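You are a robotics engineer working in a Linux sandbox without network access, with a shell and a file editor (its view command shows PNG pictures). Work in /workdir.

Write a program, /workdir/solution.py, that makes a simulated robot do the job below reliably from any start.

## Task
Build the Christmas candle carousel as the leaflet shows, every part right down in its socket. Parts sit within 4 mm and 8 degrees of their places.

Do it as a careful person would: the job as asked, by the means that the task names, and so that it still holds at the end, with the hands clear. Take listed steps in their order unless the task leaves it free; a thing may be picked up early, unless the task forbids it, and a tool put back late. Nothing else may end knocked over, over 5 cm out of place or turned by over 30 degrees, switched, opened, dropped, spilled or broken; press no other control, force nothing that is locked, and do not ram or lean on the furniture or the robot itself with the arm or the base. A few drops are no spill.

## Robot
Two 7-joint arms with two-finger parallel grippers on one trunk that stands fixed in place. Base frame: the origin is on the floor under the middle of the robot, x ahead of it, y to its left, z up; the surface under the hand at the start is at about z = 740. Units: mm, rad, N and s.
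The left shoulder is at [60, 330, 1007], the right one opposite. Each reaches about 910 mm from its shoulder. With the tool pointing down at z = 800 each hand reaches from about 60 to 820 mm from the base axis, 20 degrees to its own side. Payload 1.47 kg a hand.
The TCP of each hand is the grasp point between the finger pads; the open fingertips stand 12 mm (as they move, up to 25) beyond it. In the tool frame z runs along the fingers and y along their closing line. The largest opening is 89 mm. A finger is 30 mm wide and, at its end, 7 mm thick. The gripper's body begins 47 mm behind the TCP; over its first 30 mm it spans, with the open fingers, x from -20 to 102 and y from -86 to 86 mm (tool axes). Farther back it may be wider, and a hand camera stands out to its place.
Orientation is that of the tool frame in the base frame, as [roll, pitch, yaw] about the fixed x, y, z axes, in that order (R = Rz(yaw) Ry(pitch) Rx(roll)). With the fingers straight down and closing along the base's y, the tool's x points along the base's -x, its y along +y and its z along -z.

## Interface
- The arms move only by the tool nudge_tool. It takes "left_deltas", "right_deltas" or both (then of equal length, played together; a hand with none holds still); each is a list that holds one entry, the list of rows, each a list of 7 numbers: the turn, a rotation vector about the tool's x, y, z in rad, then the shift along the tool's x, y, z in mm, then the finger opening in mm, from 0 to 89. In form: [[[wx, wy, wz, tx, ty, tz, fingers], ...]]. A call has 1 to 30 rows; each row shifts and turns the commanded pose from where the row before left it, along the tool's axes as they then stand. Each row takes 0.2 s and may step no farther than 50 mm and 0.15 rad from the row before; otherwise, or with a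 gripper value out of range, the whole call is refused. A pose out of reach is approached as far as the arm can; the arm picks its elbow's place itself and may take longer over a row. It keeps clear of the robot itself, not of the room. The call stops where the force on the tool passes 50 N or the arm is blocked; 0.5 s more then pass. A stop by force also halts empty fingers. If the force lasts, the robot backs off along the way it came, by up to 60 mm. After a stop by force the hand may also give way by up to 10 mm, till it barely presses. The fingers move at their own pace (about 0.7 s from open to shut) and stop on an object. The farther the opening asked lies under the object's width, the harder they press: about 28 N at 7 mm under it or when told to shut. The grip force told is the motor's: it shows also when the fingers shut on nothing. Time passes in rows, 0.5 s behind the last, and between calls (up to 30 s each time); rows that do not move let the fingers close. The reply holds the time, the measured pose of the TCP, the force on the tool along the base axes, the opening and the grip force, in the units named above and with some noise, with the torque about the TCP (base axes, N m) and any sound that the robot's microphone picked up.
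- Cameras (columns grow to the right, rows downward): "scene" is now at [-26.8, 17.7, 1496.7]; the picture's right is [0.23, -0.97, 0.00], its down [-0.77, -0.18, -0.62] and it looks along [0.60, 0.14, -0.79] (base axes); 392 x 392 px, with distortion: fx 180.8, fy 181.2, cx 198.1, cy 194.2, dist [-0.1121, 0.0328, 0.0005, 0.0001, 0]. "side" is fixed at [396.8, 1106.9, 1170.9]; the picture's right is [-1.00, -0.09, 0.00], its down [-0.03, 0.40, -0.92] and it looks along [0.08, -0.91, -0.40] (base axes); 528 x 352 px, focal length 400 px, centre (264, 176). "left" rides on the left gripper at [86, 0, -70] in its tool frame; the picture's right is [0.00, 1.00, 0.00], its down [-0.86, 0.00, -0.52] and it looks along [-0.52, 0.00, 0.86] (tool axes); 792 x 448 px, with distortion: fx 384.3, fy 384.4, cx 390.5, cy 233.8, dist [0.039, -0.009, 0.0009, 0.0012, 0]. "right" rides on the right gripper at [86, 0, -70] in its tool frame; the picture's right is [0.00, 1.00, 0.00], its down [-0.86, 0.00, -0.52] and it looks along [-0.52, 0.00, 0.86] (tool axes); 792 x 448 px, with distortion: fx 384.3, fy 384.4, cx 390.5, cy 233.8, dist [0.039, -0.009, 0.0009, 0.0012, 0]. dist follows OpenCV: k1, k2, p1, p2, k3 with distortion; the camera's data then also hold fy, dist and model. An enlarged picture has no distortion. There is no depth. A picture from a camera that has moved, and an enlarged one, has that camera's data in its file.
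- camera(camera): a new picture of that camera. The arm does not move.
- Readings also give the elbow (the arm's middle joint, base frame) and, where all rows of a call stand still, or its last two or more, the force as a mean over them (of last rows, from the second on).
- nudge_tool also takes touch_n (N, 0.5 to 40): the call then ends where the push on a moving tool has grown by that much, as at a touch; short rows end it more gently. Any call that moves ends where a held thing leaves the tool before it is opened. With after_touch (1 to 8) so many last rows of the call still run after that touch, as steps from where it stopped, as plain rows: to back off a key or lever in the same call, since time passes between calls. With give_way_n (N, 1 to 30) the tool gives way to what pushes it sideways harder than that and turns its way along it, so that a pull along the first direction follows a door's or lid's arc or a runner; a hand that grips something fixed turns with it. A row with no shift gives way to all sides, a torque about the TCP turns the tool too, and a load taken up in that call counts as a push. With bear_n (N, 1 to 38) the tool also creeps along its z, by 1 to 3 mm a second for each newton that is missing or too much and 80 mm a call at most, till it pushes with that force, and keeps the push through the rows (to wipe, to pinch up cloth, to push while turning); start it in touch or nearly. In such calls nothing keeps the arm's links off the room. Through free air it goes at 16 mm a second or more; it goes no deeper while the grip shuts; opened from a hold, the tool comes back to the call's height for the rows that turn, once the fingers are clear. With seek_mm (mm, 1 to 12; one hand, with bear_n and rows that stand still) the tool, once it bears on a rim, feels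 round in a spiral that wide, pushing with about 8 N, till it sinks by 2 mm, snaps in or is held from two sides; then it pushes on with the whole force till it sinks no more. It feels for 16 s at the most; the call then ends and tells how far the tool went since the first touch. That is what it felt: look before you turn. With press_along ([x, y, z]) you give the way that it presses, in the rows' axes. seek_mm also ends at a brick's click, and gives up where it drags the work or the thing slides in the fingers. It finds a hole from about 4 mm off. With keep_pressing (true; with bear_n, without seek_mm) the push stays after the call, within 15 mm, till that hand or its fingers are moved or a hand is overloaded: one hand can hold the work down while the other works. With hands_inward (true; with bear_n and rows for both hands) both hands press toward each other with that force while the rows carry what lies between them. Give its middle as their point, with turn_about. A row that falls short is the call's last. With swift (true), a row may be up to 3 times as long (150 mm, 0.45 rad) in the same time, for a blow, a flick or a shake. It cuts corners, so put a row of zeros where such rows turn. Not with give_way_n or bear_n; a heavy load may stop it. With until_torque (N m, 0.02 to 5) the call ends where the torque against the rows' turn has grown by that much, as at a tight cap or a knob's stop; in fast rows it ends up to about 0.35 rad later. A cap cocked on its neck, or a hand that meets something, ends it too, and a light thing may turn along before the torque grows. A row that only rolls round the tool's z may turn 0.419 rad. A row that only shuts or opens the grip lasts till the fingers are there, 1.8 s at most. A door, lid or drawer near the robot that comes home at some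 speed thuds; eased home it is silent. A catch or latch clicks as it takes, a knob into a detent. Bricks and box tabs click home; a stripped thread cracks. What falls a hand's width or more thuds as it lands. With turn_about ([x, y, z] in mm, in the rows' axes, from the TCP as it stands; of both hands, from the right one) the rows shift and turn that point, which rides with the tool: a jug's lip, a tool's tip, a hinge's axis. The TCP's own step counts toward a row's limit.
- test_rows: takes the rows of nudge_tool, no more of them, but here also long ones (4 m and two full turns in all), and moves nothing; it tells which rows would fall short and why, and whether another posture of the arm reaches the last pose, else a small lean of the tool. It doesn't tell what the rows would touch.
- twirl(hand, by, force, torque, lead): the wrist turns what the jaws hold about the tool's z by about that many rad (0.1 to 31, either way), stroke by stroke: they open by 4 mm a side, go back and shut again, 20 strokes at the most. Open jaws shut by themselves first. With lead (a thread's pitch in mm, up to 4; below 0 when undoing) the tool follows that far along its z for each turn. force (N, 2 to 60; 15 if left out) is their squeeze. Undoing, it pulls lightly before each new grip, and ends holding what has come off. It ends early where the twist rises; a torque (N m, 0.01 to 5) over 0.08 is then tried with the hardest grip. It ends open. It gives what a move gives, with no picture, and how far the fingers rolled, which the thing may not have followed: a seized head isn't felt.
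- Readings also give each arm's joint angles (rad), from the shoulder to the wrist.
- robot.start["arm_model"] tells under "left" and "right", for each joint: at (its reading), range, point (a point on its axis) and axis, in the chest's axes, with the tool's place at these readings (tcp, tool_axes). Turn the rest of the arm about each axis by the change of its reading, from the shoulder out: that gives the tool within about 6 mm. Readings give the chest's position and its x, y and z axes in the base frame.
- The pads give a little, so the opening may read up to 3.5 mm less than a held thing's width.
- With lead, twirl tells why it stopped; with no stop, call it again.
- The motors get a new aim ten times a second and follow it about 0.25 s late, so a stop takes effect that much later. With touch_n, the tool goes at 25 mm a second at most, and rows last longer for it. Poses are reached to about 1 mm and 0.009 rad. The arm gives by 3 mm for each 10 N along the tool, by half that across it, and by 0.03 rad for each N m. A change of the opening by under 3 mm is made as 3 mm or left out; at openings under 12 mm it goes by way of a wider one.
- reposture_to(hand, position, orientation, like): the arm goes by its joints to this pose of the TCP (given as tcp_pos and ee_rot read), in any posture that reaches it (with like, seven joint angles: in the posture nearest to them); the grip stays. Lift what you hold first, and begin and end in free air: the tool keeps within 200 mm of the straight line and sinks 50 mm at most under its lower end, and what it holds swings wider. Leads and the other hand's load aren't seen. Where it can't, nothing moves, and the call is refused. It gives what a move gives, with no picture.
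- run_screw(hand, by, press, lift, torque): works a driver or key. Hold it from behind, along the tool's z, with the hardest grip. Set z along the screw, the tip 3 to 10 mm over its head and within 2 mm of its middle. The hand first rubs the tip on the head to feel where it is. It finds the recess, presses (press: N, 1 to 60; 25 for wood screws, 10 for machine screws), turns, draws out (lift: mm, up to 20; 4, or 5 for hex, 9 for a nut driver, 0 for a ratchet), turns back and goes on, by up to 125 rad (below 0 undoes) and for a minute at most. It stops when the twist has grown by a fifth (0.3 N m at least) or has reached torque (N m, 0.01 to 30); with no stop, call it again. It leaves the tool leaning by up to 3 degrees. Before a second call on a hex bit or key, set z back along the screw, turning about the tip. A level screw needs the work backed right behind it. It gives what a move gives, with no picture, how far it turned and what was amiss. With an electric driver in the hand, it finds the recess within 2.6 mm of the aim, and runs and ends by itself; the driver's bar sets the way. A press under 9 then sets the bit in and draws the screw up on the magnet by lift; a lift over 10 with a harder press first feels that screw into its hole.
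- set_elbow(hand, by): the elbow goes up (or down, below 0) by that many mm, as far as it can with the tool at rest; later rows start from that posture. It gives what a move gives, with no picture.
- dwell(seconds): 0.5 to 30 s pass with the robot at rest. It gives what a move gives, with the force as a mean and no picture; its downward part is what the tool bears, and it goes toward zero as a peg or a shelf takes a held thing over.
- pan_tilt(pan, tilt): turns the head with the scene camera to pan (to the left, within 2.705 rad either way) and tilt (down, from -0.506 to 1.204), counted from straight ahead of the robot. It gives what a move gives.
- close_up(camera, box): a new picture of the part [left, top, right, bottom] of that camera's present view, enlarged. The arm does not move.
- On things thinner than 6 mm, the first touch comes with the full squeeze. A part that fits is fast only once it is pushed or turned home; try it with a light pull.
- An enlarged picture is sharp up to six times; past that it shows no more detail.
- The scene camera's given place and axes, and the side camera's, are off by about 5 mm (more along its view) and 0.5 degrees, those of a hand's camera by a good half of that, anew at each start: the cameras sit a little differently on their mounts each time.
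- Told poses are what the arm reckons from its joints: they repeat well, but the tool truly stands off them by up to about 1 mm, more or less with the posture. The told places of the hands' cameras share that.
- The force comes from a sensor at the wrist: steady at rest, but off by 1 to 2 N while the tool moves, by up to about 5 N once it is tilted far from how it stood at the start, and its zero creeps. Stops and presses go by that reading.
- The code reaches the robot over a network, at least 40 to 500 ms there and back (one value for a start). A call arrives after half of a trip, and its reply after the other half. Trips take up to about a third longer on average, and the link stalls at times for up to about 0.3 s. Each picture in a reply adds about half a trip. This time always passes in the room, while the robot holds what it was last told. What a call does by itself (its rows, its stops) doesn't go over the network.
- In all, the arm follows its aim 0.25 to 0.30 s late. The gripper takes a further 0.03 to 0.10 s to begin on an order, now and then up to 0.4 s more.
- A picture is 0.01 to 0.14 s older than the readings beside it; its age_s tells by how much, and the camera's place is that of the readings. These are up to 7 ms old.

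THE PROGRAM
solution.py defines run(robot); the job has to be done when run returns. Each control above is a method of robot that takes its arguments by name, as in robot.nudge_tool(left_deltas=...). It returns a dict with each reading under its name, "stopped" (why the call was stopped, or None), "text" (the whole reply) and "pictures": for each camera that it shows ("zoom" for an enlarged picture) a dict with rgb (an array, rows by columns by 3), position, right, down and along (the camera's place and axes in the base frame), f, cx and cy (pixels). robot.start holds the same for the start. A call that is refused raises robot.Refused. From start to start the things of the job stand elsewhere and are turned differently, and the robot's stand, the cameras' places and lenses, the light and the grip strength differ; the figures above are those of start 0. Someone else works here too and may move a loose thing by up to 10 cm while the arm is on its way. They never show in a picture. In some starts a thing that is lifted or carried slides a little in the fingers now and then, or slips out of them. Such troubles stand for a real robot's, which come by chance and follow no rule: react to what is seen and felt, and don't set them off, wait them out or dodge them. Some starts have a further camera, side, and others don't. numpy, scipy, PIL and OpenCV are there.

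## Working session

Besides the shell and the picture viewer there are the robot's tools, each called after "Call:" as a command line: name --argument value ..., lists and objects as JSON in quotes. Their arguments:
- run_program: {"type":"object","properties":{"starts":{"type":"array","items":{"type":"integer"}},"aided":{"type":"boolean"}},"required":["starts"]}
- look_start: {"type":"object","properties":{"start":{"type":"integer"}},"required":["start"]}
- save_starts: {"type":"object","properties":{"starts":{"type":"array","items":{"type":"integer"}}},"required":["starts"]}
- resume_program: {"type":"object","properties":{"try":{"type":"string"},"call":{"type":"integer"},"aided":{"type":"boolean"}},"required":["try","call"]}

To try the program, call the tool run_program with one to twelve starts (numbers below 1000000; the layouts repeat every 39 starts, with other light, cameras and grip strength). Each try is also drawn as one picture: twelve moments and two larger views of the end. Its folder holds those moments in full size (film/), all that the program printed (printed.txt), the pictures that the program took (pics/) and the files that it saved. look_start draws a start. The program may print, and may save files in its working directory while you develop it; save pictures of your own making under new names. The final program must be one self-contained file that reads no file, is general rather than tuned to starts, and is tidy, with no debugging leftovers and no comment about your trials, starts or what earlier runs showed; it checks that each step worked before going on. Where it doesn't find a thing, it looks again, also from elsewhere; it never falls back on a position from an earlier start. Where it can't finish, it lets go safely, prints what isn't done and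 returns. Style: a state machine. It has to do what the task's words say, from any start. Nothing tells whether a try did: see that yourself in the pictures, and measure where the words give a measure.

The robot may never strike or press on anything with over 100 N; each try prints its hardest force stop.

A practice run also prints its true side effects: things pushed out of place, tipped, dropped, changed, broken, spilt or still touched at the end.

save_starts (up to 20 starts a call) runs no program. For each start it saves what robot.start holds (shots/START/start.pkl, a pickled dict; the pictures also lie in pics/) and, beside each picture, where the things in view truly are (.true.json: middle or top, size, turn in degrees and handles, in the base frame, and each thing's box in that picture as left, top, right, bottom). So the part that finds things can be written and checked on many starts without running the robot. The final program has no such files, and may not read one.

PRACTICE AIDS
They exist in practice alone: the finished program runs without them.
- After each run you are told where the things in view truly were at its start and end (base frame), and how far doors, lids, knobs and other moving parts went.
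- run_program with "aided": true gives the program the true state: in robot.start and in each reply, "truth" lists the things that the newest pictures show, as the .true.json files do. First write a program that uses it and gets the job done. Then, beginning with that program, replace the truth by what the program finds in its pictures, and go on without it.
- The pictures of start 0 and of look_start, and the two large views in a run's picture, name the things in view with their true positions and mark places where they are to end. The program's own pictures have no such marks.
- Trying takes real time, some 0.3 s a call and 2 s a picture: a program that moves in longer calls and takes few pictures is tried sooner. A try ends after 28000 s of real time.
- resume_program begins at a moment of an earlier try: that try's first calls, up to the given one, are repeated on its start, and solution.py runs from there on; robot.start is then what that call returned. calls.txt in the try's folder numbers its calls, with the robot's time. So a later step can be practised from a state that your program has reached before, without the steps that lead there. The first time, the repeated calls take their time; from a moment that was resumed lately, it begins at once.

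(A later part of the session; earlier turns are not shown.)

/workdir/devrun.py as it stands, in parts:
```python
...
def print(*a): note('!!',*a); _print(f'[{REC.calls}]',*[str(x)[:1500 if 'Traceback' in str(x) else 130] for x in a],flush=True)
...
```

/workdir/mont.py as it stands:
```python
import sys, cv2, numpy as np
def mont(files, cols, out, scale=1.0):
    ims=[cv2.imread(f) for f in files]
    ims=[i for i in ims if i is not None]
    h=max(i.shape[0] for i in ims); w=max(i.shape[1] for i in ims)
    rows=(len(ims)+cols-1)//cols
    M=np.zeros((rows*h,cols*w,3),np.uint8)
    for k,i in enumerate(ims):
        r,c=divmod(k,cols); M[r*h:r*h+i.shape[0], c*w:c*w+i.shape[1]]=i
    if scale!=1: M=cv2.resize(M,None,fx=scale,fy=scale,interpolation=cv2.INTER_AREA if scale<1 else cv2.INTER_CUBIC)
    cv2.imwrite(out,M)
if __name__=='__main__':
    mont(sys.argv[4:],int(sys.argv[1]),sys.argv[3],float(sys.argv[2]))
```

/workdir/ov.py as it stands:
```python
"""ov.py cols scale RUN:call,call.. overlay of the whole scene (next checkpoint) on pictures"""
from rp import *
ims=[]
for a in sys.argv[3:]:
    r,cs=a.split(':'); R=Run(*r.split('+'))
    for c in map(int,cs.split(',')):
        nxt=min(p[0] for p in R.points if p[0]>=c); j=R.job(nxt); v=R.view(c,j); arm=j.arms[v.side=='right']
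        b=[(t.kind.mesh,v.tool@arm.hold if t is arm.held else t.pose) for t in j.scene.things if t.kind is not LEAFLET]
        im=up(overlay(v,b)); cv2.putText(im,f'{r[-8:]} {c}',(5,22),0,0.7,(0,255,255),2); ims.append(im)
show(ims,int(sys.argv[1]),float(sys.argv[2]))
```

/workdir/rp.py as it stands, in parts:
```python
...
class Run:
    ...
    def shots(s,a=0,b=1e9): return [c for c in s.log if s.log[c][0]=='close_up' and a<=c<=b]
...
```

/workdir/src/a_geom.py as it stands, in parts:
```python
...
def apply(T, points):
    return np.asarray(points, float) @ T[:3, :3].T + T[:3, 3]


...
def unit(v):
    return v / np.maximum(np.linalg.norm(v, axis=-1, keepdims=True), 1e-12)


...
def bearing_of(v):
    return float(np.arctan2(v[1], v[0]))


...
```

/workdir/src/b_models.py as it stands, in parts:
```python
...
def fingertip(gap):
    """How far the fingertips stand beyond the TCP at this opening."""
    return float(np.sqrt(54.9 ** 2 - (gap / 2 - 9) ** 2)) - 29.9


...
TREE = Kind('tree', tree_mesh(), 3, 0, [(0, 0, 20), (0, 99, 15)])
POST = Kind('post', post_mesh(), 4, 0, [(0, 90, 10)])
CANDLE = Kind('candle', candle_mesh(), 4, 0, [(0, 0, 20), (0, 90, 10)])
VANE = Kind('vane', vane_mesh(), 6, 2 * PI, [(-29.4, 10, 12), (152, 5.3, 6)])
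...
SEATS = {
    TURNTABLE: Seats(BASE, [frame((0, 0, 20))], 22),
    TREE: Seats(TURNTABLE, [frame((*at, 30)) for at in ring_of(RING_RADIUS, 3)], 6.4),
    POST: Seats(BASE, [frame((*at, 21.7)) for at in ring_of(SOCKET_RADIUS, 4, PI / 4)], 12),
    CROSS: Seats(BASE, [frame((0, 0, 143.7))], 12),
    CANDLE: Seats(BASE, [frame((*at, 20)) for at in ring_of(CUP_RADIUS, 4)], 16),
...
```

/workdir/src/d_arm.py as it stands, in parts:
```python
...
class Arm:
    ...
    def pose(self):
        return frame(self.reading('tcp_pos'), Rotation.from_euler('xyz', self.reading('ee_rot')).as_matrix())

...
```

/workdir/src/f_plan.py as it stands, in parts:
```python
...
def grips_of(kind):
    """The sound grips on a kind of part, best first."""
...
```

```bash
cd /workdir && python - <<'E'
from rp import *
for r,a,b in (('025_start70',487,520),('025_start59',454,480),('025_start74',529,540),('025_start45',470,520)):
    R=Run(r); print(r,R.shots(a,b),[p[:2] for p in R.points if a<=p[0]<=b])
E
grep plan runs/025_*/notes.txt | grep vane | grep -v relay | awk '{print $(NF-2)}' | sort -n | uniq -c | tr '\n' ' '; python - <<'E'
import os; os.chdir('/workdir')
from dev import *
for k in (VANE,TREE,CANDLE,POST):
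    print(k.name)
    for g in grips_of(k):
        eye=apply(g.pose,(86,0,-70)); tip=-SEATS[k].depth*Z*(k is VANE); d=eye-tip
        print('  lean',round(np.degrees(np.arctan2(*( (g.pose[:3,2]@unit(g.pose[:3,0]*[1,1,0]+1e-9*X)), -g.pose[2,2])))),'az',round(np.degrees(bearing_of(g.pose[:3,0]))),'cost',round(g.cost,1),'tip',apply(g.pose,(0,0,fingertip(g.width))).round(1),'sight',round(np.degrees(np.arctan2(d@unit(g.pose[:3,0]*[1,1,0]+1e-9*X),d[2]))), end=';')
    print()
E
```

```text
025_start70 [487, 490, 492, 500, 504, 505, 511, 515, 518, 520] [(487, 'CHOOSE'), (487, 'PICK'), (500, 'CARRY'), (503, 'INSERT'), (512, 'RELEASE'), (515, 'CHOOSE'), (515, 'PICK')]
025_start59 [454, 458, 460, 466, 470, 471, 473, 476, 479, 480] [(454, 'CHOOSE'), (454, 'PICK'), (466, 'CARRY'), (469, 'INSERT')]
025_start74 [530, 531, 534, 538] [(529, 'INSERT'), (535, 'RELEASE'), (538, 'CHOOSE'), (538, 'PICK')]
025_start45 [471, 480, 484, 485, 489, 493, 501, 503, 509, 512, 513, 518] [(480, 'CARRY'), (483, 'INSERT'), (490, 'RELEASE'), (493, 'CHOOSE'), (493, 'PICK'), (509, 'CARRY'), (511, 'INSERT'), (519, 'RELEASE')]
      5 -20       3 -10      36 0      14 10       5 20       6 30 vane
  lean 0 az 180 cost 0.5 tip [11.   0.  -7.6] sight 37;  lean 0 az 180 cost 0.5 tip [ 11.    0.  -12.6] sight 38;  lean 0 az 180 cost 0.5 tip [11.   0.  -3.6] sight 36;  lean -10 az 180 cost 0.6 tip [ 14.2  -0.  -12.3] sight 48;  lean -10 az 180 cost 0.6 tip [13.4 -0.  -7.4] sight 46;  lean -10 az 180 cost 0.6 tip [12.7 -0.  -3.4] sight 45;  lean 0 az 180 cost 0.6 tip [11.   0.  -0.6] sight 35;  lean -10 az 180 cost 0.7 tip [12.1 -0.  -0.5] sight 44;  lean 0 az 180 cost 0.7 tip [11.   0.   1.4] sight 34;  lean -10 az 180 cost 0.7 tip [11.8 -0.   1.5] sight 44;  lean -10 az 180 cost 0.8 tip [11.5 -0.   3. ] sight 43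;  lean 0 az 180 cost 0.8 tip [11.   0.   2.9] sight 34;  lean -20 az 180 cost 0.8 tip [13.3 -0.  -0.2] sight 54;  lean 0 az 180 cost 0.9 tip [  6.    0.  -12.6] sight 40;  lean 0 az 180 cost 0.9 tip [ 6.   0.  -7.6] sight 38;  lean 0 az 180 cost 0.9 tip [ 6.   0.  -3.6] sight 37;  lean -20 az 180 cost 0.9 tip [12.6 -0.   1.7] sight 53;  lean -10 az 180 cost 0.9 tip [11.3 -0.   4.4] sight 43;  lean -10 az 180 cost 0.9 tip [  9.2  -0.  -12.3] sight 49;  lean -10 az 180 cost 0.9 tip [ 8.4 -0.  -7.4] sight 48;  lean 10 az 180 cost 0.9 tip [  2.8   0.  -12.3] sight 31;  lean 10 az 180 cost 0.9 tip [ 3.6  0.  -7.4] sight 29;  lean 10 az 180 cost 0.9 tip [ 4.3  0.  -3.4] sight 28;  lean -10 az 180 cost 0.9 tip [ 7.7 -0.  -3.4] sight 47;  lean -20 az 180 cost 0.9 tip [12.1 -0.   3.1] sight 53;  lean 0 az 180 cost 1.0 tip [ 6.   0.  -0.6] sight 37;  lean 0 az 180 cost 1.0 tip [11.   0.   4.4] sight 34;  lean -10 az 180 cost 1.0 tip [ 7.1 -0.  -0.5] sight 46;  lean 10 az 180 cost 1.0 tip [ 4.9  0.  -0.5] sight 28;  lean -20 az 180 cost 1.0 tip [11.5 -0.   4.5] sight 53;  lean 0 az 180 cost 1.0 tip [6.  0.  1.4] sight 36;  lean 10 az 180 cost 1.0 tip [5.2 0.  1.5] sight 27;  lean -10 az 180 cost 1.1 tip [ 6.8 -0.   1.5] sight 45;  lean -30 az 180 cost 1.1 tip [15.8 -0.  -2.3] sight 65;  lean 20 az 180 cost 1.1 tip [ 1.4  0.  -6.8] sight 21;  lean 20 az 180 cost 1.1 tip [ -0.4   0.  -11.5] sight 22;  lean -20 az 180 cost 1.1 tip [ 12.4  -0.  -11.5] sight 59;  lean -20 az 180 cost 1.1 tip [10.6 -0.  -6.8] sight 57;  lean 20 az 180 cost 1.1 tip [ 2.7  0.  -3. ] sight 20;  lean -20 az 180 cost 1.1 tip [ 9.3 -0.  -3. ] sight 56;  lean -30 az 180 cost 1.1 tip [14.3 -0.   0.3] sight 64;  lean 10 az 180 cost 1.1 tip [5.5 0.  3. ] sight 27;  lean -10 az 180 cost 1.1 tip [ 6.5 -0.   3. ] sight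 45;  lean 20 az 180 cost 1.1 tip [ 3.7  0.  -0.2] sight 19;  lean -20 az 180 cost 1.1 tip [ 8.3 -0.  -0.2] sight 55;  lean 0 az 180 cost 1.1 tip [6.  0.  2.9] sight 36;  lean -30 az 180 cost 1.2 tip [13.3 -0.   2. ] sight 63;  lean 20 az 180 cost 1.2 tip [4.4 0.  1.7] sight 18;  lean -20 az 180 cost 1.2 tip [ 7.6 -0.   1.7] sight 55;  lean 10 az 180 cost 1.2 tip [5.7 0.  4.4] sight 26;  lean -10 az 180 cost 1.2 tip [ 6.3 -0.   4.4] sight 45;  lean 20 az 180 cost 1.2 tip [4.9 0.  3.1] sight 18;  lean -10 az 180 cost 1.2 tip [10.8  0.   7.4] sight 42;  lean -30 az 180 cost 1.3 tip [11.8 -0.   4.6] sight 63;  lean -20 az 180 cost 1.3 tip [ 7.1 -0.   3.1] sight 54;  lean -20 az 180 cost 1.3 tip [10.5  0.   7.3] sight 52;  lean 0 az 180 cost 1.3 tip [6.  0.  4.4] sight 35;  lean 20 az 180 cost 1.3 tip [5.5 0.  4.5] sight 17;  lean -20 az 180 cost 1.3 tip [ 6.5 -0.   4.5] sight 54;  lean -30 az 180 cost 1.4 tip [ 15.3  -0.  -10.1] sight 68;  lean 30 az 180 cost 1.4 tip [ -3.3   0.  -10.1] sight 13;  lean 30 az 180 cost 1.4 tip [-0.8  0.  -5.8] sight 12;  lean 30 az 180 cost 1.4 tip [ 1.2  0.  -2.3] sight 11;  lean -30 az 180 cost 1.4 tip [12.8 -0.  -5.8] sight 67;  lean -30 az 180 cost 1.4 tip [10.8 -0.  -2.3] sight 66;  lean 30 az 180 cost 1.4 tip [2.7 0.  0.3] sight 10;  lean -30 az 180 cost 1.4 tip [10.3  0.   7.2] sight 62;  lean -30 az 180 cost 1.4 tip [ 9.3 -0.   0.3] sight 65;  lean 30 az 180 cost 1.5 tip [3.7 0.  2. ] sight 9;  lean -30 az 180 cost 1.5 tip [ 8.3 -0.   2. ] sight 64;  lean 20 az 180 cost 1.5 tip [ 6.5 -0.   7.3] sight 17;  lean 30 az 180 cost 1.6 tip [5.2 0.  4.6] sight 9;  lean 10 az 180 cost 1.6 tip [ 6.2 -0.   7.4] sight 26;  lean -30 az 180 cost 1.6 tip [ 6.8 -0.   4.6] sight 64;  lean -10 az 180 cost 1.6 tip [5.8 0.  7.4] sight 44;  lean -20 az 180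 cost 1.7 tip [5.5 0.  7.3] sight 53;  lean 30 az 180 cost 1.7 tip [ 6.7 -0.   7.2] sight 8;  lean 0 az 180 cost 1.8 tip [11.   0.   7.4] sight 33;  lean -45 az 180 cost 1.8 tip [15.7 -0.   1.3] sight 79;  lean -45 az 180 cost 1.8 tip [14.2 -0.   2.8] sight 79;  lean -30 az 180 cost 1.9 tip [5.3 0.  7.2] sight 63;  lean -45 az 180 cost 1.9 tip [12.1 -0.   4.9] sight 78;  lean -45 az 180 cost 2.0 tip [10.  0.  7.] sight 77;  lean 0 az 0 cost 2.0 tip [11.   0.  -7.6] sight 44;  lean 0 az 0 cost 2.0 tip [ 11.    0.  -12.6] sight 45;  lean 0 az 0 cost 2.0 tip [11.   0.  -3.6] sight 43;  lean -45 az 180 cost 2.1 tip [15.6 -0.  -3.6] sight 82;  lean 10 az 0 cost 2.1 tip [ 14.2   0.  -12.3] sight 37;  lean 10 az 0 cost 2.1 tip [13.4  0.  -7.4] sight 36;  lean 10 az 0 cost 2.1 tip [12.7  0.  -3.4] sight 34;  lean -45 az 180 cost 2.1 tip [12.8 -0.  -0.8] sight 81;  lean 0 az 180 cost 2.1 tip [6.  0.  7.4] sight 35;  lean 0 az 0 cost 2.1 tip [11.   0.  -0.6] sight 42;  lean -45 az 180 cost 2.1 tip [10.7 -0.   1.3] sight 80;  lean 10 az 0 cost 2.2 tip [12.1  0.  -0.5] sight 34;  lean -45 az 180 cost 2.2 tip [ 9.2 -0.   2.8] sight 79;  lean 0 az 0 cost 2.2 tip [11.   0.   1.4] sight 41;  lean 10 az 0 cost 2.2 tip [11.8  0.   1.5] sight 33;  lean -45 az 180 cost 2.3 tip [ 7.1 -0.   4.9] sight 78;  lean 10 az 0 cost 2.3 tip [11.5  0.   3. ] sight 33;  lean 0 az 0 cost 2.3 tip [11.   0.   2.9] sight 41;  lean 20 az 0 cost 2.3 tip [13.3  0.  -0.2] sight 25;  lean 0 az 0 cost 2.4 tip [  6.    0.  -12.6] sight 44;  lean 0 az 0 cost 2.4 tip [ 6.   0.  -7.6] sight 42;  lean 0 az 0 cost 2.4 tip [ 6.   0.  -3.6] sight 41;  lean 20 az 0 cost 2.4 tip [12.6  0.   1.7] sight 25;  lean 10 az 0 cost 2.4 tip [11.3  0.   4.4] sight 32;  lean 10 az 0 cost 2.4 tip [  9.2   0.  -12.3] sight 35;  lean 10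 az 0 cost 2.4 tip [ 8.4  0.  -7.4] sight 34;  lean -10 az 0 cost 2.4 tip [  2.8   0.  -12.3] sight 53;  lean -10 az 0 cost 2.4 tip [ 3.6  0.  -7.4] sight 51;  lean -10 az 0 cost 2.4 tip [ 4.3  0.  -3.4] sight 50;  lean 10 az 0 cost 2.4 tip [ 7.7  0.  -3.4] sight 33;  lean 20 az 0 cost 2.4 tip [12.1  0.   3.1] sight 24;  lean 0 az 0 cost 2.5 tip [ 6.   0.  -0.6] sight 41;  lean 0 az 0 cost 2.5 tip [11.   0.   4.4] sight 41;  lean 10 az 0 cost 2.5 tip [ 7.1  0.  -0.5] sight 32;  lean -10 az 0 cost 2.5 tip [ 4.9  0.  -0.5] sight 49;  lean 20 az 0 cost 2.5 tip [11.5  0.   4.5] sight 24;  lean -45 az 180 cost 2.5 tip [5. 0. 7.] sight 78;  lean 0 az 0 cost 2.5 tip [6.  0.  1.4] sight 40;  lean -10 az 0 cost 2.5 tip [5.2 0.  1.5] sight 49;  lean 10 az 0 cost 2.6 tip [6.8 0.  1.5] sight 31;  lean 30 az 0 cost 2.6 tip [15.8  0.  -2.3] sight 17;  lean -20 az 0 cost 2.6 tip [ 1.4  0.  -6.8] sight 60;  lean -20 az 0 cost 2.6 tip [ -0.4   0.  -11.5] sight 61;  lean 20 az 0 cost 2.6 tip [ 12.4   0.  -11.5] sight 27;  lean 20 az 0 cost 2.6 tip [10.6  0.  -6.8] sight 25;  lean -20 az 0 cost 2.6 tip [ 2.7  0.  -3. ] sight 59;  lean 20 az 0 cost 2.6 tip [ 9.3  0.  -3. ] sight 24;  lean 30 az 0 cost 2.6 tip [14.3  0.   0.3] sight 17;  lean -10 az 0 cost 2.6 tip [5.5 0.  3. ] sight 48;  lean 10 az 0 cost 2.6 tip [6.5 0.  3. ] sight 31;  lean -20 az 0 cost 2.6 tip [ 3.7  0.  -0.2] sight 58;  lean 20 az 0 cost 2.6 tip [ 8.3  0.  -0.2] sight 23;  lean 0 az 0 cost 2.6 tip [6.  0.  2.9] sight 40;  lean 30 az 0 cost 2.7 tip [13.3  0.   2. ] sight 16;  lean -20 az 0 cost 2.7 tip [4.4 0.  1.7] sight 58;  lean 20 az 0 cost 2.7 tip [7.6 0.  1.7] sight 23;  lean -10 az 0 cost 2.7 tip [5.7 0.  4.4] sight 48;  lean 10 az 0 cost 2.7 tip [6.3 0.  4.4] sight 31;  lean -20 az 0 cost 2.7 tip [4.9 0.  3.1] sight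 57;  lean 10 az 0 cost 2.7 tip [10.8  0.   7.4] sight 31;  lean 30 az 0 cost 2.8 tip [11.8  0.   4.6] sight 15;  lean 20 az 0 cost 2.8 tip [7.1 0.  3.1] sight 22;  lean -60 az 180 cost 2.8 tip [19.3 -0.   1.2] sight 97;  lean 20 az 0 cost 2.8 tip [10.5  0.   7.3] sight 23;  lean -60 az 180 cost 2.8 tip [16.7 -0.   2.7] sight 96;  lean -60 az 180 cost 2.8 tip [15.  -0.   3.7] sight 95;  lean 0 az 0 cost 2.8 tip [6.  0.  4.4] sight 39;  lean -20 az 0 cost 2.8 tip [5.5 0.  4.5] sight 57;  lean 20 az 0 cost 2.8 tip [6.5 0.  4.5] sight 22;  lean -60 az 180 cost 2.9 tip [12.4 -0.   5.2] sight 94;  lean 30 az 0 cost 2.9 tip [ 15.3   0.  -10.1] sight 18;  lean -30 az 0 cost 2.9 tip [ -3.3   0.  -10.1] sight 70;  lean -30 az 0 cost 2.9 tip [-0.8  0.  -5.8] sight 69;  lean -30 az 0 cost 2.9 tip [ 1.2  0.  -2.3] sight 68;  lean 30 az 0 cost 2.9 tip [12.8  0.  -5.8] sight 17;  lean 30 az 0 cost 2.9 tip [10.8  0.  -2.3] sight 16;  lean -60 az 180 cost 2.9 tip [9.8 0.  6.7] sight 93;  lean -30 az 0 cost 2.9 tip [2.7 0.  0.3] sight 67;  lean 30 az 0 cost 2.9 tip [10.3  0.   7.2] sight 14;  lean 30 az 0 cost 2.9 tip [9.3 0.  0.3] sight 15;  lean -30 az 0 cost 3.0 tip [3.7 0.  2. ] sight 66;  lean 30 az 0 cost 3.0 tip [8.3 0.  2. ] sight 14;  lean -20 az 0 cost 3.0 tip [6.5 0.  7.3] sight 56;  lean -30 az 0 cost 3.1 tip [5.2 0.  4.6] sight 66;  lean -60 az 180 cost 3.1 tip [17.8 -0.  -0.8] sight 98;  lean -10 az 0 cost 3.1 tip [6.2 0.  7.4] sight 47;  lean -60 az 180 cost 3.1 tip [14.3 -0.   1.2] sight 96;  lean 30 az 0 cost 3.1 tip [6.8 0.  4.6] sight 13;  lean 10 az 0 cost 3.1 tip [5.8 0.  7.4] sight 30;  lean -60 az 180 cost 3.1 tip [11.7 -0.   2.7] sight 95;  lean -60 az 180 cost 3.1 tip [10.  -0.   3.7] sight 95;  lean 20 az 0 cost 3.2 tip [5.5 0.  7.3] sight 21;  lean -30 az 0 cost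 3.2 tip [6.7 0.  7.2] sight 65;  lean -60 az 180 cost 3.3 tip [ 7.4 -0.   5.2] sight 94;  lean 0 az 0 cost 3.3 tip [11.   0.   7.4] sight 40;  lean 45 az 0 cost 3.3 tip [15.7  0.   1.3] sight 4;  lean 45 az 0 cost 3.3 tip [14.2  0.   2.8] sight 3;  lean 30 az 0 cost 3.4 tip [5.3 0.  7.2] sight 13;  lean 45 az 0 cost 3.4 tip [12.1  0.   4.9] sight 2;  lean -60 az 180 cost 3.5 tip [4.8 0.  6.7] sight 93;  lean 45 az 0 cost 3.5 tip [10.  0.  7.] sight 1;  lean 45 az 0 cost 3.6 tip [15.6  0.  -3.6] sight 4;  lean 45 az 0 cost 3.6 tip [12.8  0.  -0.8] sight 3;  lean 0 az 0 cost 3.6 tip [6.  0.  7.4] sight 38;  lean 45 az 0 cost 3.6 tip [10.7  0.   1.3] sight 2;  lean 45 az 0 cost 3.7 tip [9.2 0.  2.8] sight 1;  lean 45 az 0 cost 3.8 tip [7.1 0.  4.9] sight 0;  lean 45 az 0 cost 4.0 tip [5. 0. 7.] sight 0;  lean -75 az 180 cost 4.0 tip [24.1 -0.   2.5] sight 115;  lean -75 az 180 cost 4.0 tip [20.3 -0.   3.5] sight 114;  lean -75 az 180 cost 4.1 tip [17.4 -0.   4.3] sight 113;  lean -75 az 180 cost 4.1 tip [15.4 -0.   4.8] sight 112;  lean -75 az 180 cost 4.1 tip [14.  -0.   5.2] sight 112;  lean -75 az 180 cost 4.1 tip [12.5 -0.   5.6] sight 111;  lean -75 az 180 cost 4.2 tip [9.6 0.  6.4] sight 110;  lean 60 az 0 cost 4.3 tip [19.3  0.   1.2] sight -8;  lean 60 az 0 cost 4.3 tip [16.7  0.   2.7] sight -9;  lean 60 az 0 cost 4.3 tip [15.   0.   3.7] sight -10;  lean 60 az 0 cost 4.4 tip [12.4  0.   5.2] sight -11;  lean 60 az 0 cost 4.4 tip [9.8 0.  6.7] sight -12;  lean -75 az 180 cost 4.5 tip [10.4 -0.   4.8] sight 111;  lean 60 az 0 cost 4.6 tip [17.8  0.  -0.8] sight -9;  lean -75 az 180 cost 4.6 tip [ 7.5 -0.   5.6] sight 110;  lean 60 az 0 cost 4.6 tip [14.3  0.   1.2] sight -10;  lean 60 az 0 cost 4.6 tip [11.7  0.   2.7] sight -11;  lean 60 az 0 cost 4.6 tip [10.   0.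   3.7] sight -12;  lean 60 az 0 cost 4.8 tip [7.4 0.  5.2] sight -13;  lean -75 az 180 cost 4.8 tip [4.6 0.  6.4] sight 110;  lean 60 az 0 cost 5.0 tip [4.8 0.  6.7] sight -14;  lean 75 az 0 cost 5.5 tip [24.1  0.   2.5] sight -20;  lean 75 az 0 cost 5.5 tip [20.3  0.   3.5] sight -21;  lean 75 az 0 cost 5.6 tip [17.4  0.   4.3] sight -22;  lean 75 az 0 cost 5.6 tip [15.4  0.   4.8] sight -23;  lean 75 az 0 cost 5.6 tip [14.   0.   5.2] sight -24;  lean 75 az 0 cost 5.6 tip [12.5  0.   5.6] sight -24;  lean 75 az 0 cost 5.7 tip [9.6 0.  6.4] sight -25;  lean 75 az 0 cost 6.0 tip [10.4  0.   4.8] sight -25;  lean 75 az 0 cost 6.1 tip [7.5 0.  5.6] sight -26;  lean 75 az 0 cost 6.3 tip [4.6 0.  6.4] sight -27;  lean 90 az 0 cost 7.1 tip [24.6  0.   6. ] sight -34;  lean 90 az 0 cost 7.1 tip [20.6  0.   6. ] sight -35;  lean 90 az 0 cost 7.2 tip [17.6  0.   6. ] sight -36;  lean 90 az 0 cost 7.2 tip [15.6  0.   6. ] sight -37;  lean 90 az 0 cost 7.2 tip [14.1  0.   6. ] sight -37;  lean 90 az 0 cost 7.2 tip [12.6  0.   6. ] sight -38;  lean 90 az 0 cost 7.3 tip [9.6 0.  6. ] sight -39;  lean 90 az 0 cost 7.7 tip [7.6 0.  6. ] sight -40;  lean 90 az 0 cost 8.0 tip [4.6 0.  6. ] sight -41;
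tree
  lean 0 az 0 cost 1.2 tip [ 0.   0.  -3.6] sight 43;  lean 0 az 0 cost 1.2 tip [0.  0.  1.4] sight 42;  lean -10 az 0 cost 1.2 tip [-3.2  0.  -3.3] sight 53;  lean -10 az 0 cost 1.2 tip [-2.4  0.   1.6] sight 51;  lean 10 az 0 cost 1.2 tip [ 3.2  0.  -3.3] sight 34;  lean 10 az 0 cost 1.2 tip [2.4 0.  1.6] sight 33;  lean 0 az 0 cost 1.3 tip [0.  0.  5.4] sight 41;  lean -10 az 0 cost 1.3 tip [-1.7  0.   5.5] sight 50;  lean 10 az 0 cost 1.3 tip [1.7 0.  5.5] sight 32;  lean -20 az 0 cost 1.3 tip [-6.4  0.  -2.5] sight 62;  lean -20 az 0 cost 1.3 tip [-4.7  0.   2.2] sight 60;  lean 0 az 0 cost 1.4 tip [0.  0.  8.4] sight 40;  lean 20 az 0 cost 1.4 tip [ 6.4  0.  -2.5] sight 25;  lean 20 az 0 cost 1.4 tip [4.7 0.  2.2] sight 24;  lean -10 az 0 cost 1.4 tip [-1.1  0.   8.5] sight 49;  lean -20 az 0 cost 1.4 tip [-3.3  0.   6. ] sight 59;  lean 10 az 0 cost 1.5 tip [1.1 0.  8.5] sight 31;  lean 0 az 0 cost 1.5 tip [0.  0.  3.4] sight 41;  lean 20 az 0 cost 1.5 tip [3.3 0.  6. ] sight 23;  lean -10 az 0 cost 1.5 tip [-3.2  0.   3.7] sight 50;  lean 10 az 0 cost 1.6 tip [3.2 0.  3.7] sight 33;  lean -20 az 0 cost 1.6 tip [-2.3  0.   8.8] sight 58;  lean 0 az 0 cost 1.6 tip [ 0.   0.  10.4] sight 39;  lean -10 az 0 cost 1.6 tip [-0.8  0.  10.4] sight 48;  lean -30 az 0 cost 1.6 tip [-9.3  0.  -1.1] sight 71;  lean -30 az 0 cost 1.7 tip [-6.8  0.   3.2] sight 70;  lean 20 az 0 cost 1.7 tip [2.3 0.  8.8] sight 22;  lean 10 az 0 cost 1.7 tip [ 0.8  0.  10.4] sight 30;  lean 30 az 0 cost 1.7 tip [ 9.3  0.  -1.1] sight 16;  lean 30 az 0 cost 1.7 tip [6.8 0.  3.2] sight 15;  lean -20 az 0 cost 1.7 tip [-6.4  0.   4.5] sight 59;  lean 20 az 0 cost 1.7 tip [6.4 0.  4.5] sight 24;  lean -30 az 0 cost 1.7 tip [-4.8  0.   6.7] sight 69;  lean -20 az 0 cost 1.8 tip [-1.6  0.  10.7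] sight 58;  lean 30 az 0 cost 1.8 tip [4.8 0.  6.7] sight 14;  lean 0 az 0 cost 1.8 tip [ 0.   0.  23.3] sight 36;  lean -20 az 0 cost 1.9 tip [-4.7  0.   9.2] sight 58;  lean 20 az 0 cost 1.9 tip [ 1.6  0.  10.7] sight 21;  lean -30 az 0 cost 1.9 tip [-3.3  0.   9.3] sight 68;  lean 10 az 0 cost 1.9 tip [-0.2  0.  23.2] sight 27;  lean 0 az 0 cost 1.9 tip [ 0.   0.  11.9] sight 39;  lean -10 az 0 cost 1.9 tip [-0.5  0.  11.9] sight 48;  lean -10 az 0 cost 1.9 tip [ 0.2  0.  23.2] sight 45;  lean 20 az 0 cost 1.9 tip [4.7 0.  9.2] sight 23;  lean 30 az 0 cost 1.9 tip [3.3 0.  9.3] sight 13;  lean 0 az 0 cost 2.0 tip [ 0.   0.  21.3] sight 37;  lean -30 az 0 cost 2.0 tip [-9.3  0.   5.9] sight 68;  lean 10 az 0 cost 2.0 tip [ 0.5  0.  11.9] sight 30;  lean 30 az 0 cost 2.0 tip [9.3 0.  5.9] sight 16;  lean -10 az 0 cost 2.0 tip [-1.2  0.  21.4] sight 45;  lean -20 az 0 cost 2.1 tip [-1.1  0.  12.1] sight 57;  lean -30 az 0 cost 2.1 tip [-2.3  0.  11. ] sight 67;  lean -10 az 0 cost 2.1 tip [-3.2  0.   9.7] sight 48;  lean -20 az 0 cost 2.1 tip [ 0.4  0.  23.2] sight 54;  lean -30 az 0 cost 2.1 tip [-6.8  0.  10.2] sight 67;  lean 10 az 0 cost 2.1 tip [3.2 0.  9.7] sight 31;  lean 30 az 0 cost 2.1 tip [ 2.3  0.  11. ] sight 12;  lean 20 az 0 cost 2.2 tip [-0.4  0.  23.2] sight 19;  lean 30 az 0 cost 2.2 tip [ 6.8  0.  10.2] sight 14;  lean 20 az 0 cost 2.2 tip [ 1.1  0.  12.1] sight 21;  lean -20 az 0 cost 2.2 tip [-6.4  0.  10.5] sight 57;  lean 20 az 0 cost 2.3 tip [ 6.4  0.  10.5] sight 23;  lean 45 az 0 cost 2.4 tip [13.2  0.   1.8] sight 3;  lean 45 az 0 cost 2.4 tip [9.6 0.  5.4] sight 1;  lean -45 az 0 cost 2.4 tip [-13.2   0.    1.8] sight 86;  lean -45 az 0 cost 2.4 tip [-9.6  0.   5.4] sight 84;  lean -20 az 0 cost 2.4 tip [-1.6  0.  23.5] sight 53;  lean -20 az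 0 cost 2.4 tip [-3.3  0.  13. ] sight 57;  lean 20 az 0 cost 2.4 tip [ 1.6  0.  23.5] sight 19;  lean 0 az 0 cost 2.4 tip [ 0.   0.  24.8] sight 36;  lean -45 az 0 cost 2.4 tip [-6.8  0.   8.2] sight 83;  lean -30 az 0 cost 2.4 tip [-9.3  0.  11.9] sight 66;  lean 45 az 0 cost 2.5 tip [6.8 0.  8.2] sight 0;  lean -10 az 0 cost 2.5 tip [-0.6  0.  24.8] sight 44;  lean -30 az 0 cost 2.5 tip [ 0.6  0.  23.1] sight 63;  lean 10 az 0 cost 2.5 tip [ 0.6  0.  24.8] sight 27;  lean 30 az 0 cost 2.5 tip [ 9.3  0.  11.9] sight 15;  lean 30 az 0 cost 2.5 tip [-0.6  0.  23.1] sight 10;  lean 20 az 0 cost 2.5 tip [ 3.3  0.  13. ] sight 21;  lean -10 az 0 cost 2.6 tip [-0.3  0.  13.4] sight 48;  lean -30 az 0 cost 2.6 tip [-4.8  0.  13.7] sight 66;  lean -45 az 0 cost 2.6 tip [-4.7  0.  10.3] sight 82;  lean 45 az 0 cost 2.6 tip [ 4.7  0.  10.3] sight -1;  lean -20 az 0 cost 2.6 tip [-1.1  0.  24.9] sight 53;  lean 30 az 0 cost 2.6 tip [ 4.8  0.  13.7] sight 13;  lean -30 az 0 cost 2.7 tip [-2.4  0.  23.9] sight 62;  lean 30 az 0 cost 2.7 tip [ 2.4  0.  23.9] sight 11;  lean 20 az 0 cost 2.7 tip [ 1.1  0.  24.9] sight 19;  lean 45 az 0 cost 2.7 tip [13.2  0.   8.8] sight 3;  lean -45 az 0 cost 2.7 tip [-13.2   0.    8.8] sight 83;  lean -20 az 0 cost 2.7 tip [-0.6  0.  13.5] sight 57;  lean -45 az 0 cost 2.8 tip [-9.6  0.  12.4] sight 81;  lean -45 az 0 cost 2.8 tip [-3.3  0.  11.7] sight 82;  lean 45 az 0 cost 2.8 tip [ 3.3  0.  11.7] sight -1;  lean 45 az 0 cost 2.8 tip [ 9.6  0.  12.4] sight 1;  lean 0 az 0 cost 3.1 tip [ 0.   0.  26.3] sight 35;  lean -45 az 0 cost 3.1 tip [-6.8  0.  15.2] sight 80;  lean -30 az 0 cost 3.1 tip [-0.8  0.  13.6] sight 66;  lean 45 az 0 cost 3.1 tip [ 6.8  0.  15.2] sight 0;  lean -10 az 0 cost 3.1 tip [-0.3  0.  26.3] sight 44;  lean 45 az 0 cost 3.2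 tip [13.2  0.  14.8] sight 3;  lean 10 az 0 cost 3.2 tip [ 0.3  0.  26.3] sight 27;  lean -20 az 0 cost 3.2 tip [-0.6  0.  26.4] sight 53;  lean -45 az 0 cost 3.2 tip [-13.2   0.   14.8] sight 80;  lean -30 az 0 cost 3.3 tip [-6.8  0.  16.2] sight 64;  lean 60 az 0 cost 3.3 tip [16.1  0.   5.7] sight -10;  lean 60 az 0 cost 3.3 tip [11.8  0.   8.2] sight -12;  lean 30 az 0 cost 3.4 tip [ 6.8  0.  16.2] sight 13;  lean 20 az 0 cost 3.4 tip [ 0.6  0.  26.4] sight 19;  lean -60 az 0 cost 3.4 tip [-16.1   0.    5.7] sight 101;  lean -60 az 0 cost 3.4 tip [-11.8   0.    8.2] sight 99;  lean -45 az 0 cost 3.4 tip [-9.6  0.  18.4] sight 78;  lean 60 az 0 cost 3.4 tip [ 8.3  0.  10.2] sight -13;  lean -30 az 0 cost 3.4 tip [-0.9  0.  26.5] sight 62;  lean 45 az 0 cost 3.5 tip [ 9.6  0.  18.4] sight 1;  lean -60 az 0 cost 3.5 tip [-8.3  0.  10.2] sight 98;  lean 60 az 0 cost 3.6 tip [ 5.7  0.  11.7] sight -14;  lean 30 az 0 cost 3.6 tip [ 0.9  0.  26.5] sight 10;  lean -60 az 0 cost 3.6 tip [-5.7  0.  11.7] sight 97;  lean 60 az 0 cost 3.7 tip [16.1  0.  12.7] sight -10;  lean 60 az 0 cost 3.8 tip [11.8  0.  15.2] sight -11;  lean 60 az 0 cost 3.8 tip [ 4.   0.  12.7] sight -15;  lean -60 az 0 cost 3.8 tip [-16.1   0.   12.7] sight 98;  lean 45 az 0 cost 3.8 tip [ 1.1  0.  13.9] sight -2;  lean -60 az 0 cost 3.8 tip [-11.8   0.   15.2] sight 96;  lean -45 az 0 cost 3.8 tip [-1.1  0.  13.9] sight 81;  lean -60 az 0 cost 3.8 tip [-4.   0.  12.7] sight 97;  lean 60 az 0 cost 3.9 tip [ 8.3  0.  17.2] sight -12;  lean -60 az 0 cost 4.0 tip [-8.3  0.  17.2] sight 95;  lean 45 az 0 cost 4.0 tip [ 4.7  0.  17.3] sight -1;  lean -45 az 0 cost 4.1 tip [-4.7  0.  17.3] sight 79;  lean -45 az 0 cost 4.2 tip [-1.2  0.  26.8] sight 75;  lean 45 az 0 cost 4.3 tip [ 1.2  0.  26.8] sight -2;  lean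 60 az 0 cost 4.4 tip [16.1  0.  18.7] sight -9;  lean 60 az 0 cost 4.4 tip [11.8  0.  21.2] sight -11;  lean 60 az 0 cost 4.4 tip [ 5.7  0.  18.7] sight -13;  lean -60 az 0 cost 4.4 tip [-16.1   0.   18.7] sight 94;  lean -60 az 0 cost 4.4 tip [-11.8   0.   21.2] sight 93;  lean -60 az 0 cost 4.5 tip [-5.7  0.  18.7] sight 94;  lean 75 az 0 cost 4.6 tip [18.   0.  10.2] sight -24;  lean 75 az 0 cost 4.6 tip [13.2  0.  11.5] sight -25;  lean -75 az 0 cost 4.7 tip [-18.    0.   10.2] sight 117;  lean -75 az 0 cost 4.7 tip [-13.2   0.   11.5] sight 115;  lean 75 az 0 cost 4.7 tip [ 9.3  0.  12.5] sight -27;  lean 60 az 0 cost 4.7 tip [ 1.4  0.  14.2] sight -15;  lean -75 az 0 cost 4.8 tip [-9.3  0.  12.5] sight 114;  lean -60 az 0 cost 4.8 tip [-8.3  0.  23.2] sight 92;  lean 60 az 0 cost 4.8 tip [ 8.3  0.  23.2] sight -12;  lean 75 az 0 cost 4.9 tip [ 6.4  0.  13.3] sight -27;  lean -75 az 0 cost 4.9 tip [-6.4  0.  13.3] sight 113;  lean 75 az 0 cost 5.0 tip [18.   0.  17.2] sight -22;  lean 75 az 0 cost 5.0 tip [13.2  0.  18.5] sight -24;  lean 75 az 0 cost 5.1 tip [ 4.5  0.  13.8] sight -28;  lean -75 az 0 cost 5.1 tip [-18.    0.   17.2] sight 113;  lean -75 az 0 cost 5.1 tip [-13.2   0.   18.5] sight 112;  lean 75 az 0 cost 5.1 tip [ 9.3  0.  19.5] sight -25;  lean -60 az 0 cost 5.2 tip [-4.   0.  19.7] sight 93;  lean -75 az 0 cost 5.2 tip [-4.5  0.  13.8] sight 112;  lean -75 az 0 cost 5.2 tip [-9.3  0.  19.5] sight 110;  lean 75 az 0 cost 5.3 tip [ 6.4  0.  20.3] sight -26;  lean 75 az 0 cost 5.4 tip [ 3.   0.  14.2] sight -29;  lean -75 az 0 cost 5.4 tip [-6.4  0.  20.3] sight 110;  lean -75 az 0 cost 5.6 tip [-3.   0.  14.2] sight 112;  lean 75 az 0 cost 5.8 tip [ 4.5  0.  20.8] sight -27;  lean 75 az 0 cost 5.9 tip [18.   0.  23.2] sight -21;  lean 75 az 0 cost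 5.9 tip [13.2  0.  24.5] sight -23;  lean 75 az 0 cost 5.9 tip [ 9.3  0.  25.5] sight -24;  lean -75 az 0 cost 6.0 tip [-4.5  0.  20.8] sight 109;  lean -75 az 0 cost 6.0 tip [-18.    0.   23.2] sight 110;  lean -75 az 0 cost 6.0 tip [-13.2   0.   24.5] sight 109;  lean -75 az 0 cost 6.0 tip [-9.3  0.  25.5] sight 108;  lean 75 az 0 cost 6.1 tip [ 1.6  0.  14.6] sight -29;  lean 90 az 0 cost 6.2 tip [18.6  0.  15. ] sight -37;  lean 90 az 0 cost 6.2 tip [13.6  0.  15. ] sight -39;  lean -75 az 0 cost 6.2 tip [-6.4  0.  26.3] sight 107;  lean 75 az 0 cost 6.3 tip [ 6.4  0.  26.3] sight -25;  lean 90 az 0 cost 6.3 tip [ 9.6  0.  15. ] sight -40;  lean -75 az 0 cost 6.4 tip [-3.   0.  21.2] sight 109;  lean 90 az 0 cost 6.5 tip [ 6.6  0.  15. ] sight -41;  lean 90 az 0 cost 6.6 tip [13.6  0.  22. ] sight -37;  lean 90 az 0 cost 6.6 tip [18.6  0.  22. ] sight -35;  lean 90 az 0 cost 6.7 tip [ 9.6  0.  22. ] sight -38;  lean 90 az 0 cost 6.7 tip [ 4.6  0.  15. ] sight -42;  lean 90 az 0 cost 6.8 tip [ 6.6  0.  22. ] sight -39;  lean 90 az 0 cost 7.0 tip [ 4.6  0.  22. ] sight -40;  lean 90 az 0 cost 7.0 tip [ 3.1  0.  15. ] sight -42;  lean 90 az 0 cost 7.3 tip [ 3.1  0.  22. ] sight -40;  lean 90 az 0 cost 7.6 tip [18.6  0.  28. ] sight -34;  lean 90 az 0 cost 7.6 tip [13.6  0.  28. ] sight -35;  lean 90 az 0 cost 7.6 tip [ 9.6  0.  28. ] sight -37;  lean 90 az 0 cost 7.6 tip [ 6.6  0.  28. ] sight -38;  lean 90 az 0 cost 7.7 tip [ 4.6  0.  28. ] sight -38;  lean 90 az 0 cost 8.0 tip [ 3.1  0.  28. ] sight -39;
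< truncated lines 9-12 >
... sight 9;  lean -30 az 0 cost 1.6 tip [-3.3  0.  61.3] sight 50;  lean 30 az 0 cost 1.6 tip [  0.8   0.  111.6] sight 7;  lean -30 az 0 cost 1.7 tip [ -0.8   0.  111.6] sight 39;  lean -30 az 0 cost 1.7 tip [-2.3  0.  63. ] sight 49;  lean 30 az 0 cost 1.7 tip [ 2.3  0.  63. ] sight 9;  lean 20 az 0 cost 1.7 tip [ -0.5   0.  114.3] sight 12;  lean -20 az 0 cost 1.7 tip [  0.5   0.  114.3] sight 33;  lean 30 az 0 cost 1.8 tip [ 0.8  0.  65.6] sight 8;  lean 30 az 0 cost 1.8 tip [-0.7  0.  68.2] sight 8;  lean -30 az 0 cost 1.9 tip [-0.8  0.  65.6] sight 49;  lean -30 az 0 cost 1.9 tip [ 0.7  0.  68.2] sight 49;  lean 45 az 0 cost 1.9 tip [13.1  0.  99.9] sight 2;  lean -45 az 0 cost 1.9 tip [-13.1   0.   99.9] sight 47;  lean 45 az 0 cost 1.9 tip [  9.6   0.  103.4] sight 1;  lean -45 az 0 cost 1.9 tip [ -9.6   0.  103.4] sight 47;  lean -45 az 0 cost 2.0 tip [ -6.8   0.  106.2] sight 47;  lean 45 az 0 cost 2.0 tip [  6.8   0.  106.2] sight 0;  lean 30 az 0 cost 2.1 tip [ -0.7   0.  114.2] sight 6;  lean -30 az 0 cost 2.1 tip [  0.7   0.  114.2] sight 39;  lean -45 az 0 cost 2.2 tip [-13.1   0.   53.9] sight 62;  lean 45 az 0 cost 2.2 tip [13.1  0.  53.9] sight 2;  lean -45 az 0 cost 2.2 tip [-9.6  0.  57.4] sight 62;  lean 45 az 0 cost 2.2 tip [ 9.6  0.  57.4] sight 1;  lean 45 az 0 cost 2.2 tip [  4.7   0.  108.3] sight 0;  lean -45 az 0 cost 2.2 tip [-6.8  0.  60.2] sight 61;  lean 45 az 0 cost 2.2 tip [ 6.8  0.  60.2] sight 0;  lean -45 az 0 cost 2.2 tip [ -4.7   0.  108.3] sight 47;  lean 45 az 0 cost 2.3 tip [  3.3   0.  109.7] sight -1;  lean -45 az 0 cost 2.3 tip [ -3.3   0.  109.7] sight 47;  lean -45 az 0 cost 2.3 tip [-4.7  0.  62.3] sight 61;  lean 45 az 0 cost 2.3 tip [ 4.7  0.  62.3] sight -1;  lean 45 az 0 cost 2.4 tip [  1.1   0.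  111.9] sight -1;  lean -45 az 0 cost 2.4 tip [ -1.1   0.  111.9] sight 47;  lean 45 az 0 cost 2.4 tip [ 3.2  0.  63.8] sight -1;  lean -45 az 0 cost 2.5 tip [-3.2  0.  63.8] sight 61;  lean -45 az 0 cost 2.7 tip [-1.1  0.  65.9] sight 60;  lean 45 az 0 cost 2.7 tip [ 1.1  0.  65.9] sight -2;  lean 45 az 0 cost 2.7 tip [-1.  0. 68.] sight -2;  lean -45 az 0 cost 2.7 tip [ 1.  0. 68.] sight 60;  lean -60 az 0 cost 2.9 tip [-16.1   0.  103.7] sight 55;  lean -60 az 0 cost 2.9 tip [-11.8   0.  106.2] sight 55;  lean 60 az 0 cost 2.9 tip [ 16.1   0.  103.7] sight -6;  lean 60 az 0 cost 2.9 tip [ 11.8   0.  106.2] sight -7;  lean 45 az 0 cost 3.0 tip [ -1.   0. 114.] sight -2;  lean -60 az 0 cost 3.0 tip [ -8.3   0.  108.2] sight 55;  lean 60 az 0 cost 3.0 tip [  8.3   0.  108.2] sight -8;  lean -45 az 0 cost 3.0 tip [  1.   0. 114.] sight 47;  lean 60 az 0 cost 3.1 tip [  5.7   0.  109.7] sight -8;  lean -60 az 0 cost 3.1 tip [ -5.7   0.  109.7] sight 55;  lean -60 az 0 cost 3.1 tip [-16.1   0.   57.7] sight 74;  lean 60 az 0 cost 3.1 tip [16.1  0.  57.7] sight -7;  lean -60 az 0 cost 3.2 tip [-11.8   0.   60.2] sight 74;  lean 60 az 0 cost 3.2 tip [11.8  0.  60.2] sight -9;  lean -60 az 0 cost 3.2 tip [-8.3  0.  62.2] sight 73;  lean 60 az 0 cost 3.2 tip [ 8.3  0.  62.2] sight -10;  lean -60 az 0 cost 3.3 tip [-5.7  0.  63.7] sight 73;  lean -60 az 0 cost 3.3 tip [ -4.    0.  110.7] sight 55;  lean 60 az 0 cost 3.3 tip [ 5.7  0.  63.7] sight -10;  lean 60 az 0 cost 3.3 tip [  4.    0.  110.7] sight -9;  lean 60 az 0 cost 3.5 tip [ 4.   0.  64.7] sight -11;  lean -60 az 0 cost 3.5 tip [-4.   0.  64.7] sight 73;  lean 60 az 0 cost 3.6 tip [  1.4   0.  112.2] sight -9;  lean -60 az 0 cost 3.6 tip [ -1.4   0.  112.2] sight 55;  lean 60 az 0 cost 3.8 tip [ 1.4  0.  66.2] sight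 -11;  lean -60 az 0 cost 3.8 tip [-1.4  0.  66.2] sight 72;  lean -60 az 0 cost 4.0 tip [ 1.2  0.  67.7] sight 72;  lean 60 az 0 cost 4.1 tip [-1.2  0.  67.7] sight -12;  lean -75 az 0 cost 4.2 tip [-18.    0.  108.2] sight 63;  lean -75 az 0 cost 4.2 tip [-13.1   0.  109.5] sight 63;  lean 75 az 0 cost 4.2 tip [ 18.    0.  108.2] sight -13;  lean 75 az 0 cost 4.2 tip [ 13.1   0.  109.5] sight -15;  lean -75 az 0 cost 4.3 tip [ -9.3   0.  110.5] sight 64;  lean 75 az 0 cost 4.3 tip [  9.3   0.  110.5] sight -15;  lean 75 az 0 cost 4.4 tip [  6.4   0.  111.3] sight -16;  lean -75 az 0 cost 4.4 tip [ -6.4   0.  111.3] sight 64;  lean 75 az 0 cost 4.4 tip [17.9  0.  62.2] sight -17;  lean -75 az 0 cost 4.4 tip [-17.9   0.   62.2] sight 88;  lean 75 az 0 cost 4.4 tip [13.1  0.  63.5] sight -18;  lean -75 az 0 cost 4.4 tip [-13.1   0.   63.5] sight 87;  lean 60 az 0 cost 4.5 tip [ -1.2   0.  113.7] sight -10;  lean -75 az 0 cost 4.5 tip [ -4.4   0.  111.8] sight 64;  lean -75 az 0 cost 4.5 tip [-9.3  0.  64.5] sight 87;  lean 75 az 0 cost 4.5 tip [ 9.3  0.  64.5] sight -19;  lean 75 az 0 cost 4.5 tip [  4.4   0.  111.8] sight -17;  lean -75 az 0 cost 4.7 tip [-6.4  0.  65.3] sight 86;  lean 75 az 0 cost 4.7 tip [ 6.4  0.  65.3] sight -20;  lean -60 az 0 cost 4.7 tip [  1.2   0.  113.7] sight 56;  lean 75 az 0 cost 4.8 tip [ 4.4  0.  65.8] sight -21;  lean -75 az 0 cost 4.9 tip [-4.4  0.  65.8] sight 86;  lean 75 az 0 cost 4.9 tip [  3.    0.  112.2] sight -17;  lean -75 az 0 cost 4.9 tip [ -3.    0.  112.2] sight 64;  lean -75 az 0 cost 5.1 tip [-3.   0.  66.2] sight 86;  lean 75 az 0 cost 5.1 tip [ 3.   0.  66.2] sight -21;  lean 75 az 0 cost 5.2 tip [  1.5   0.  112.6] sight -17;  lean -75 az 0 cost 5.3 tip [ -1.5   0.  112.6] sight 64;  lean 75 az 0 cost 5.5 tip [ 1.5  0.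  66.6] sight -21;  lean -75 az 0 cost 5.7 tip [-1.5  0.  66.6] sight 86;  lean 90 az 0 cost 5.8 tip [ 18.6   0.  113. ] sight -21;  lean 90 az 0 cost 5.8 tip [ 13.6   0.  113. ] sight -22;  lean 90 az 0 cost 5.9 tip [  9.6   0.  113. ] sight -23;  lean 90 az 0 cost 6.0 tip [18.6  0.  67. ] sight -27;  lean 90 az 0 cost 6.0 tip [13.6  0.  67. ] sight -28;  lean 90 az 0 cost 6.1 tip [  6.6   0.  113. ] sight -24;  lean 90 az 0 cost 6.1 tip [ 9.6  0.  67. ] sight -29;  lean 90 az 0 cost 6.3 tip [ 6.6  0.  67. ] sight -30;  lean 90 az 0 cost 6.3 tip [  4.6   0.  113. ] sight -24;  lean 90 az 0 cost 6.5 tip [ 4.6  0.  67. ] sight -31;  lean 90 az 0 cost 6.7 tip [  3.1   0.  113. ] sight -25;  lean 90 az 0 cost 6.9 tip [ 3.1  0.  67. ] sight -31;
```

```bash
cd /workdir && python ov.py 2 0.75 025_start70:504,505 025_start45:484,485 025_start59:470,471
```

```text
(no output)
```

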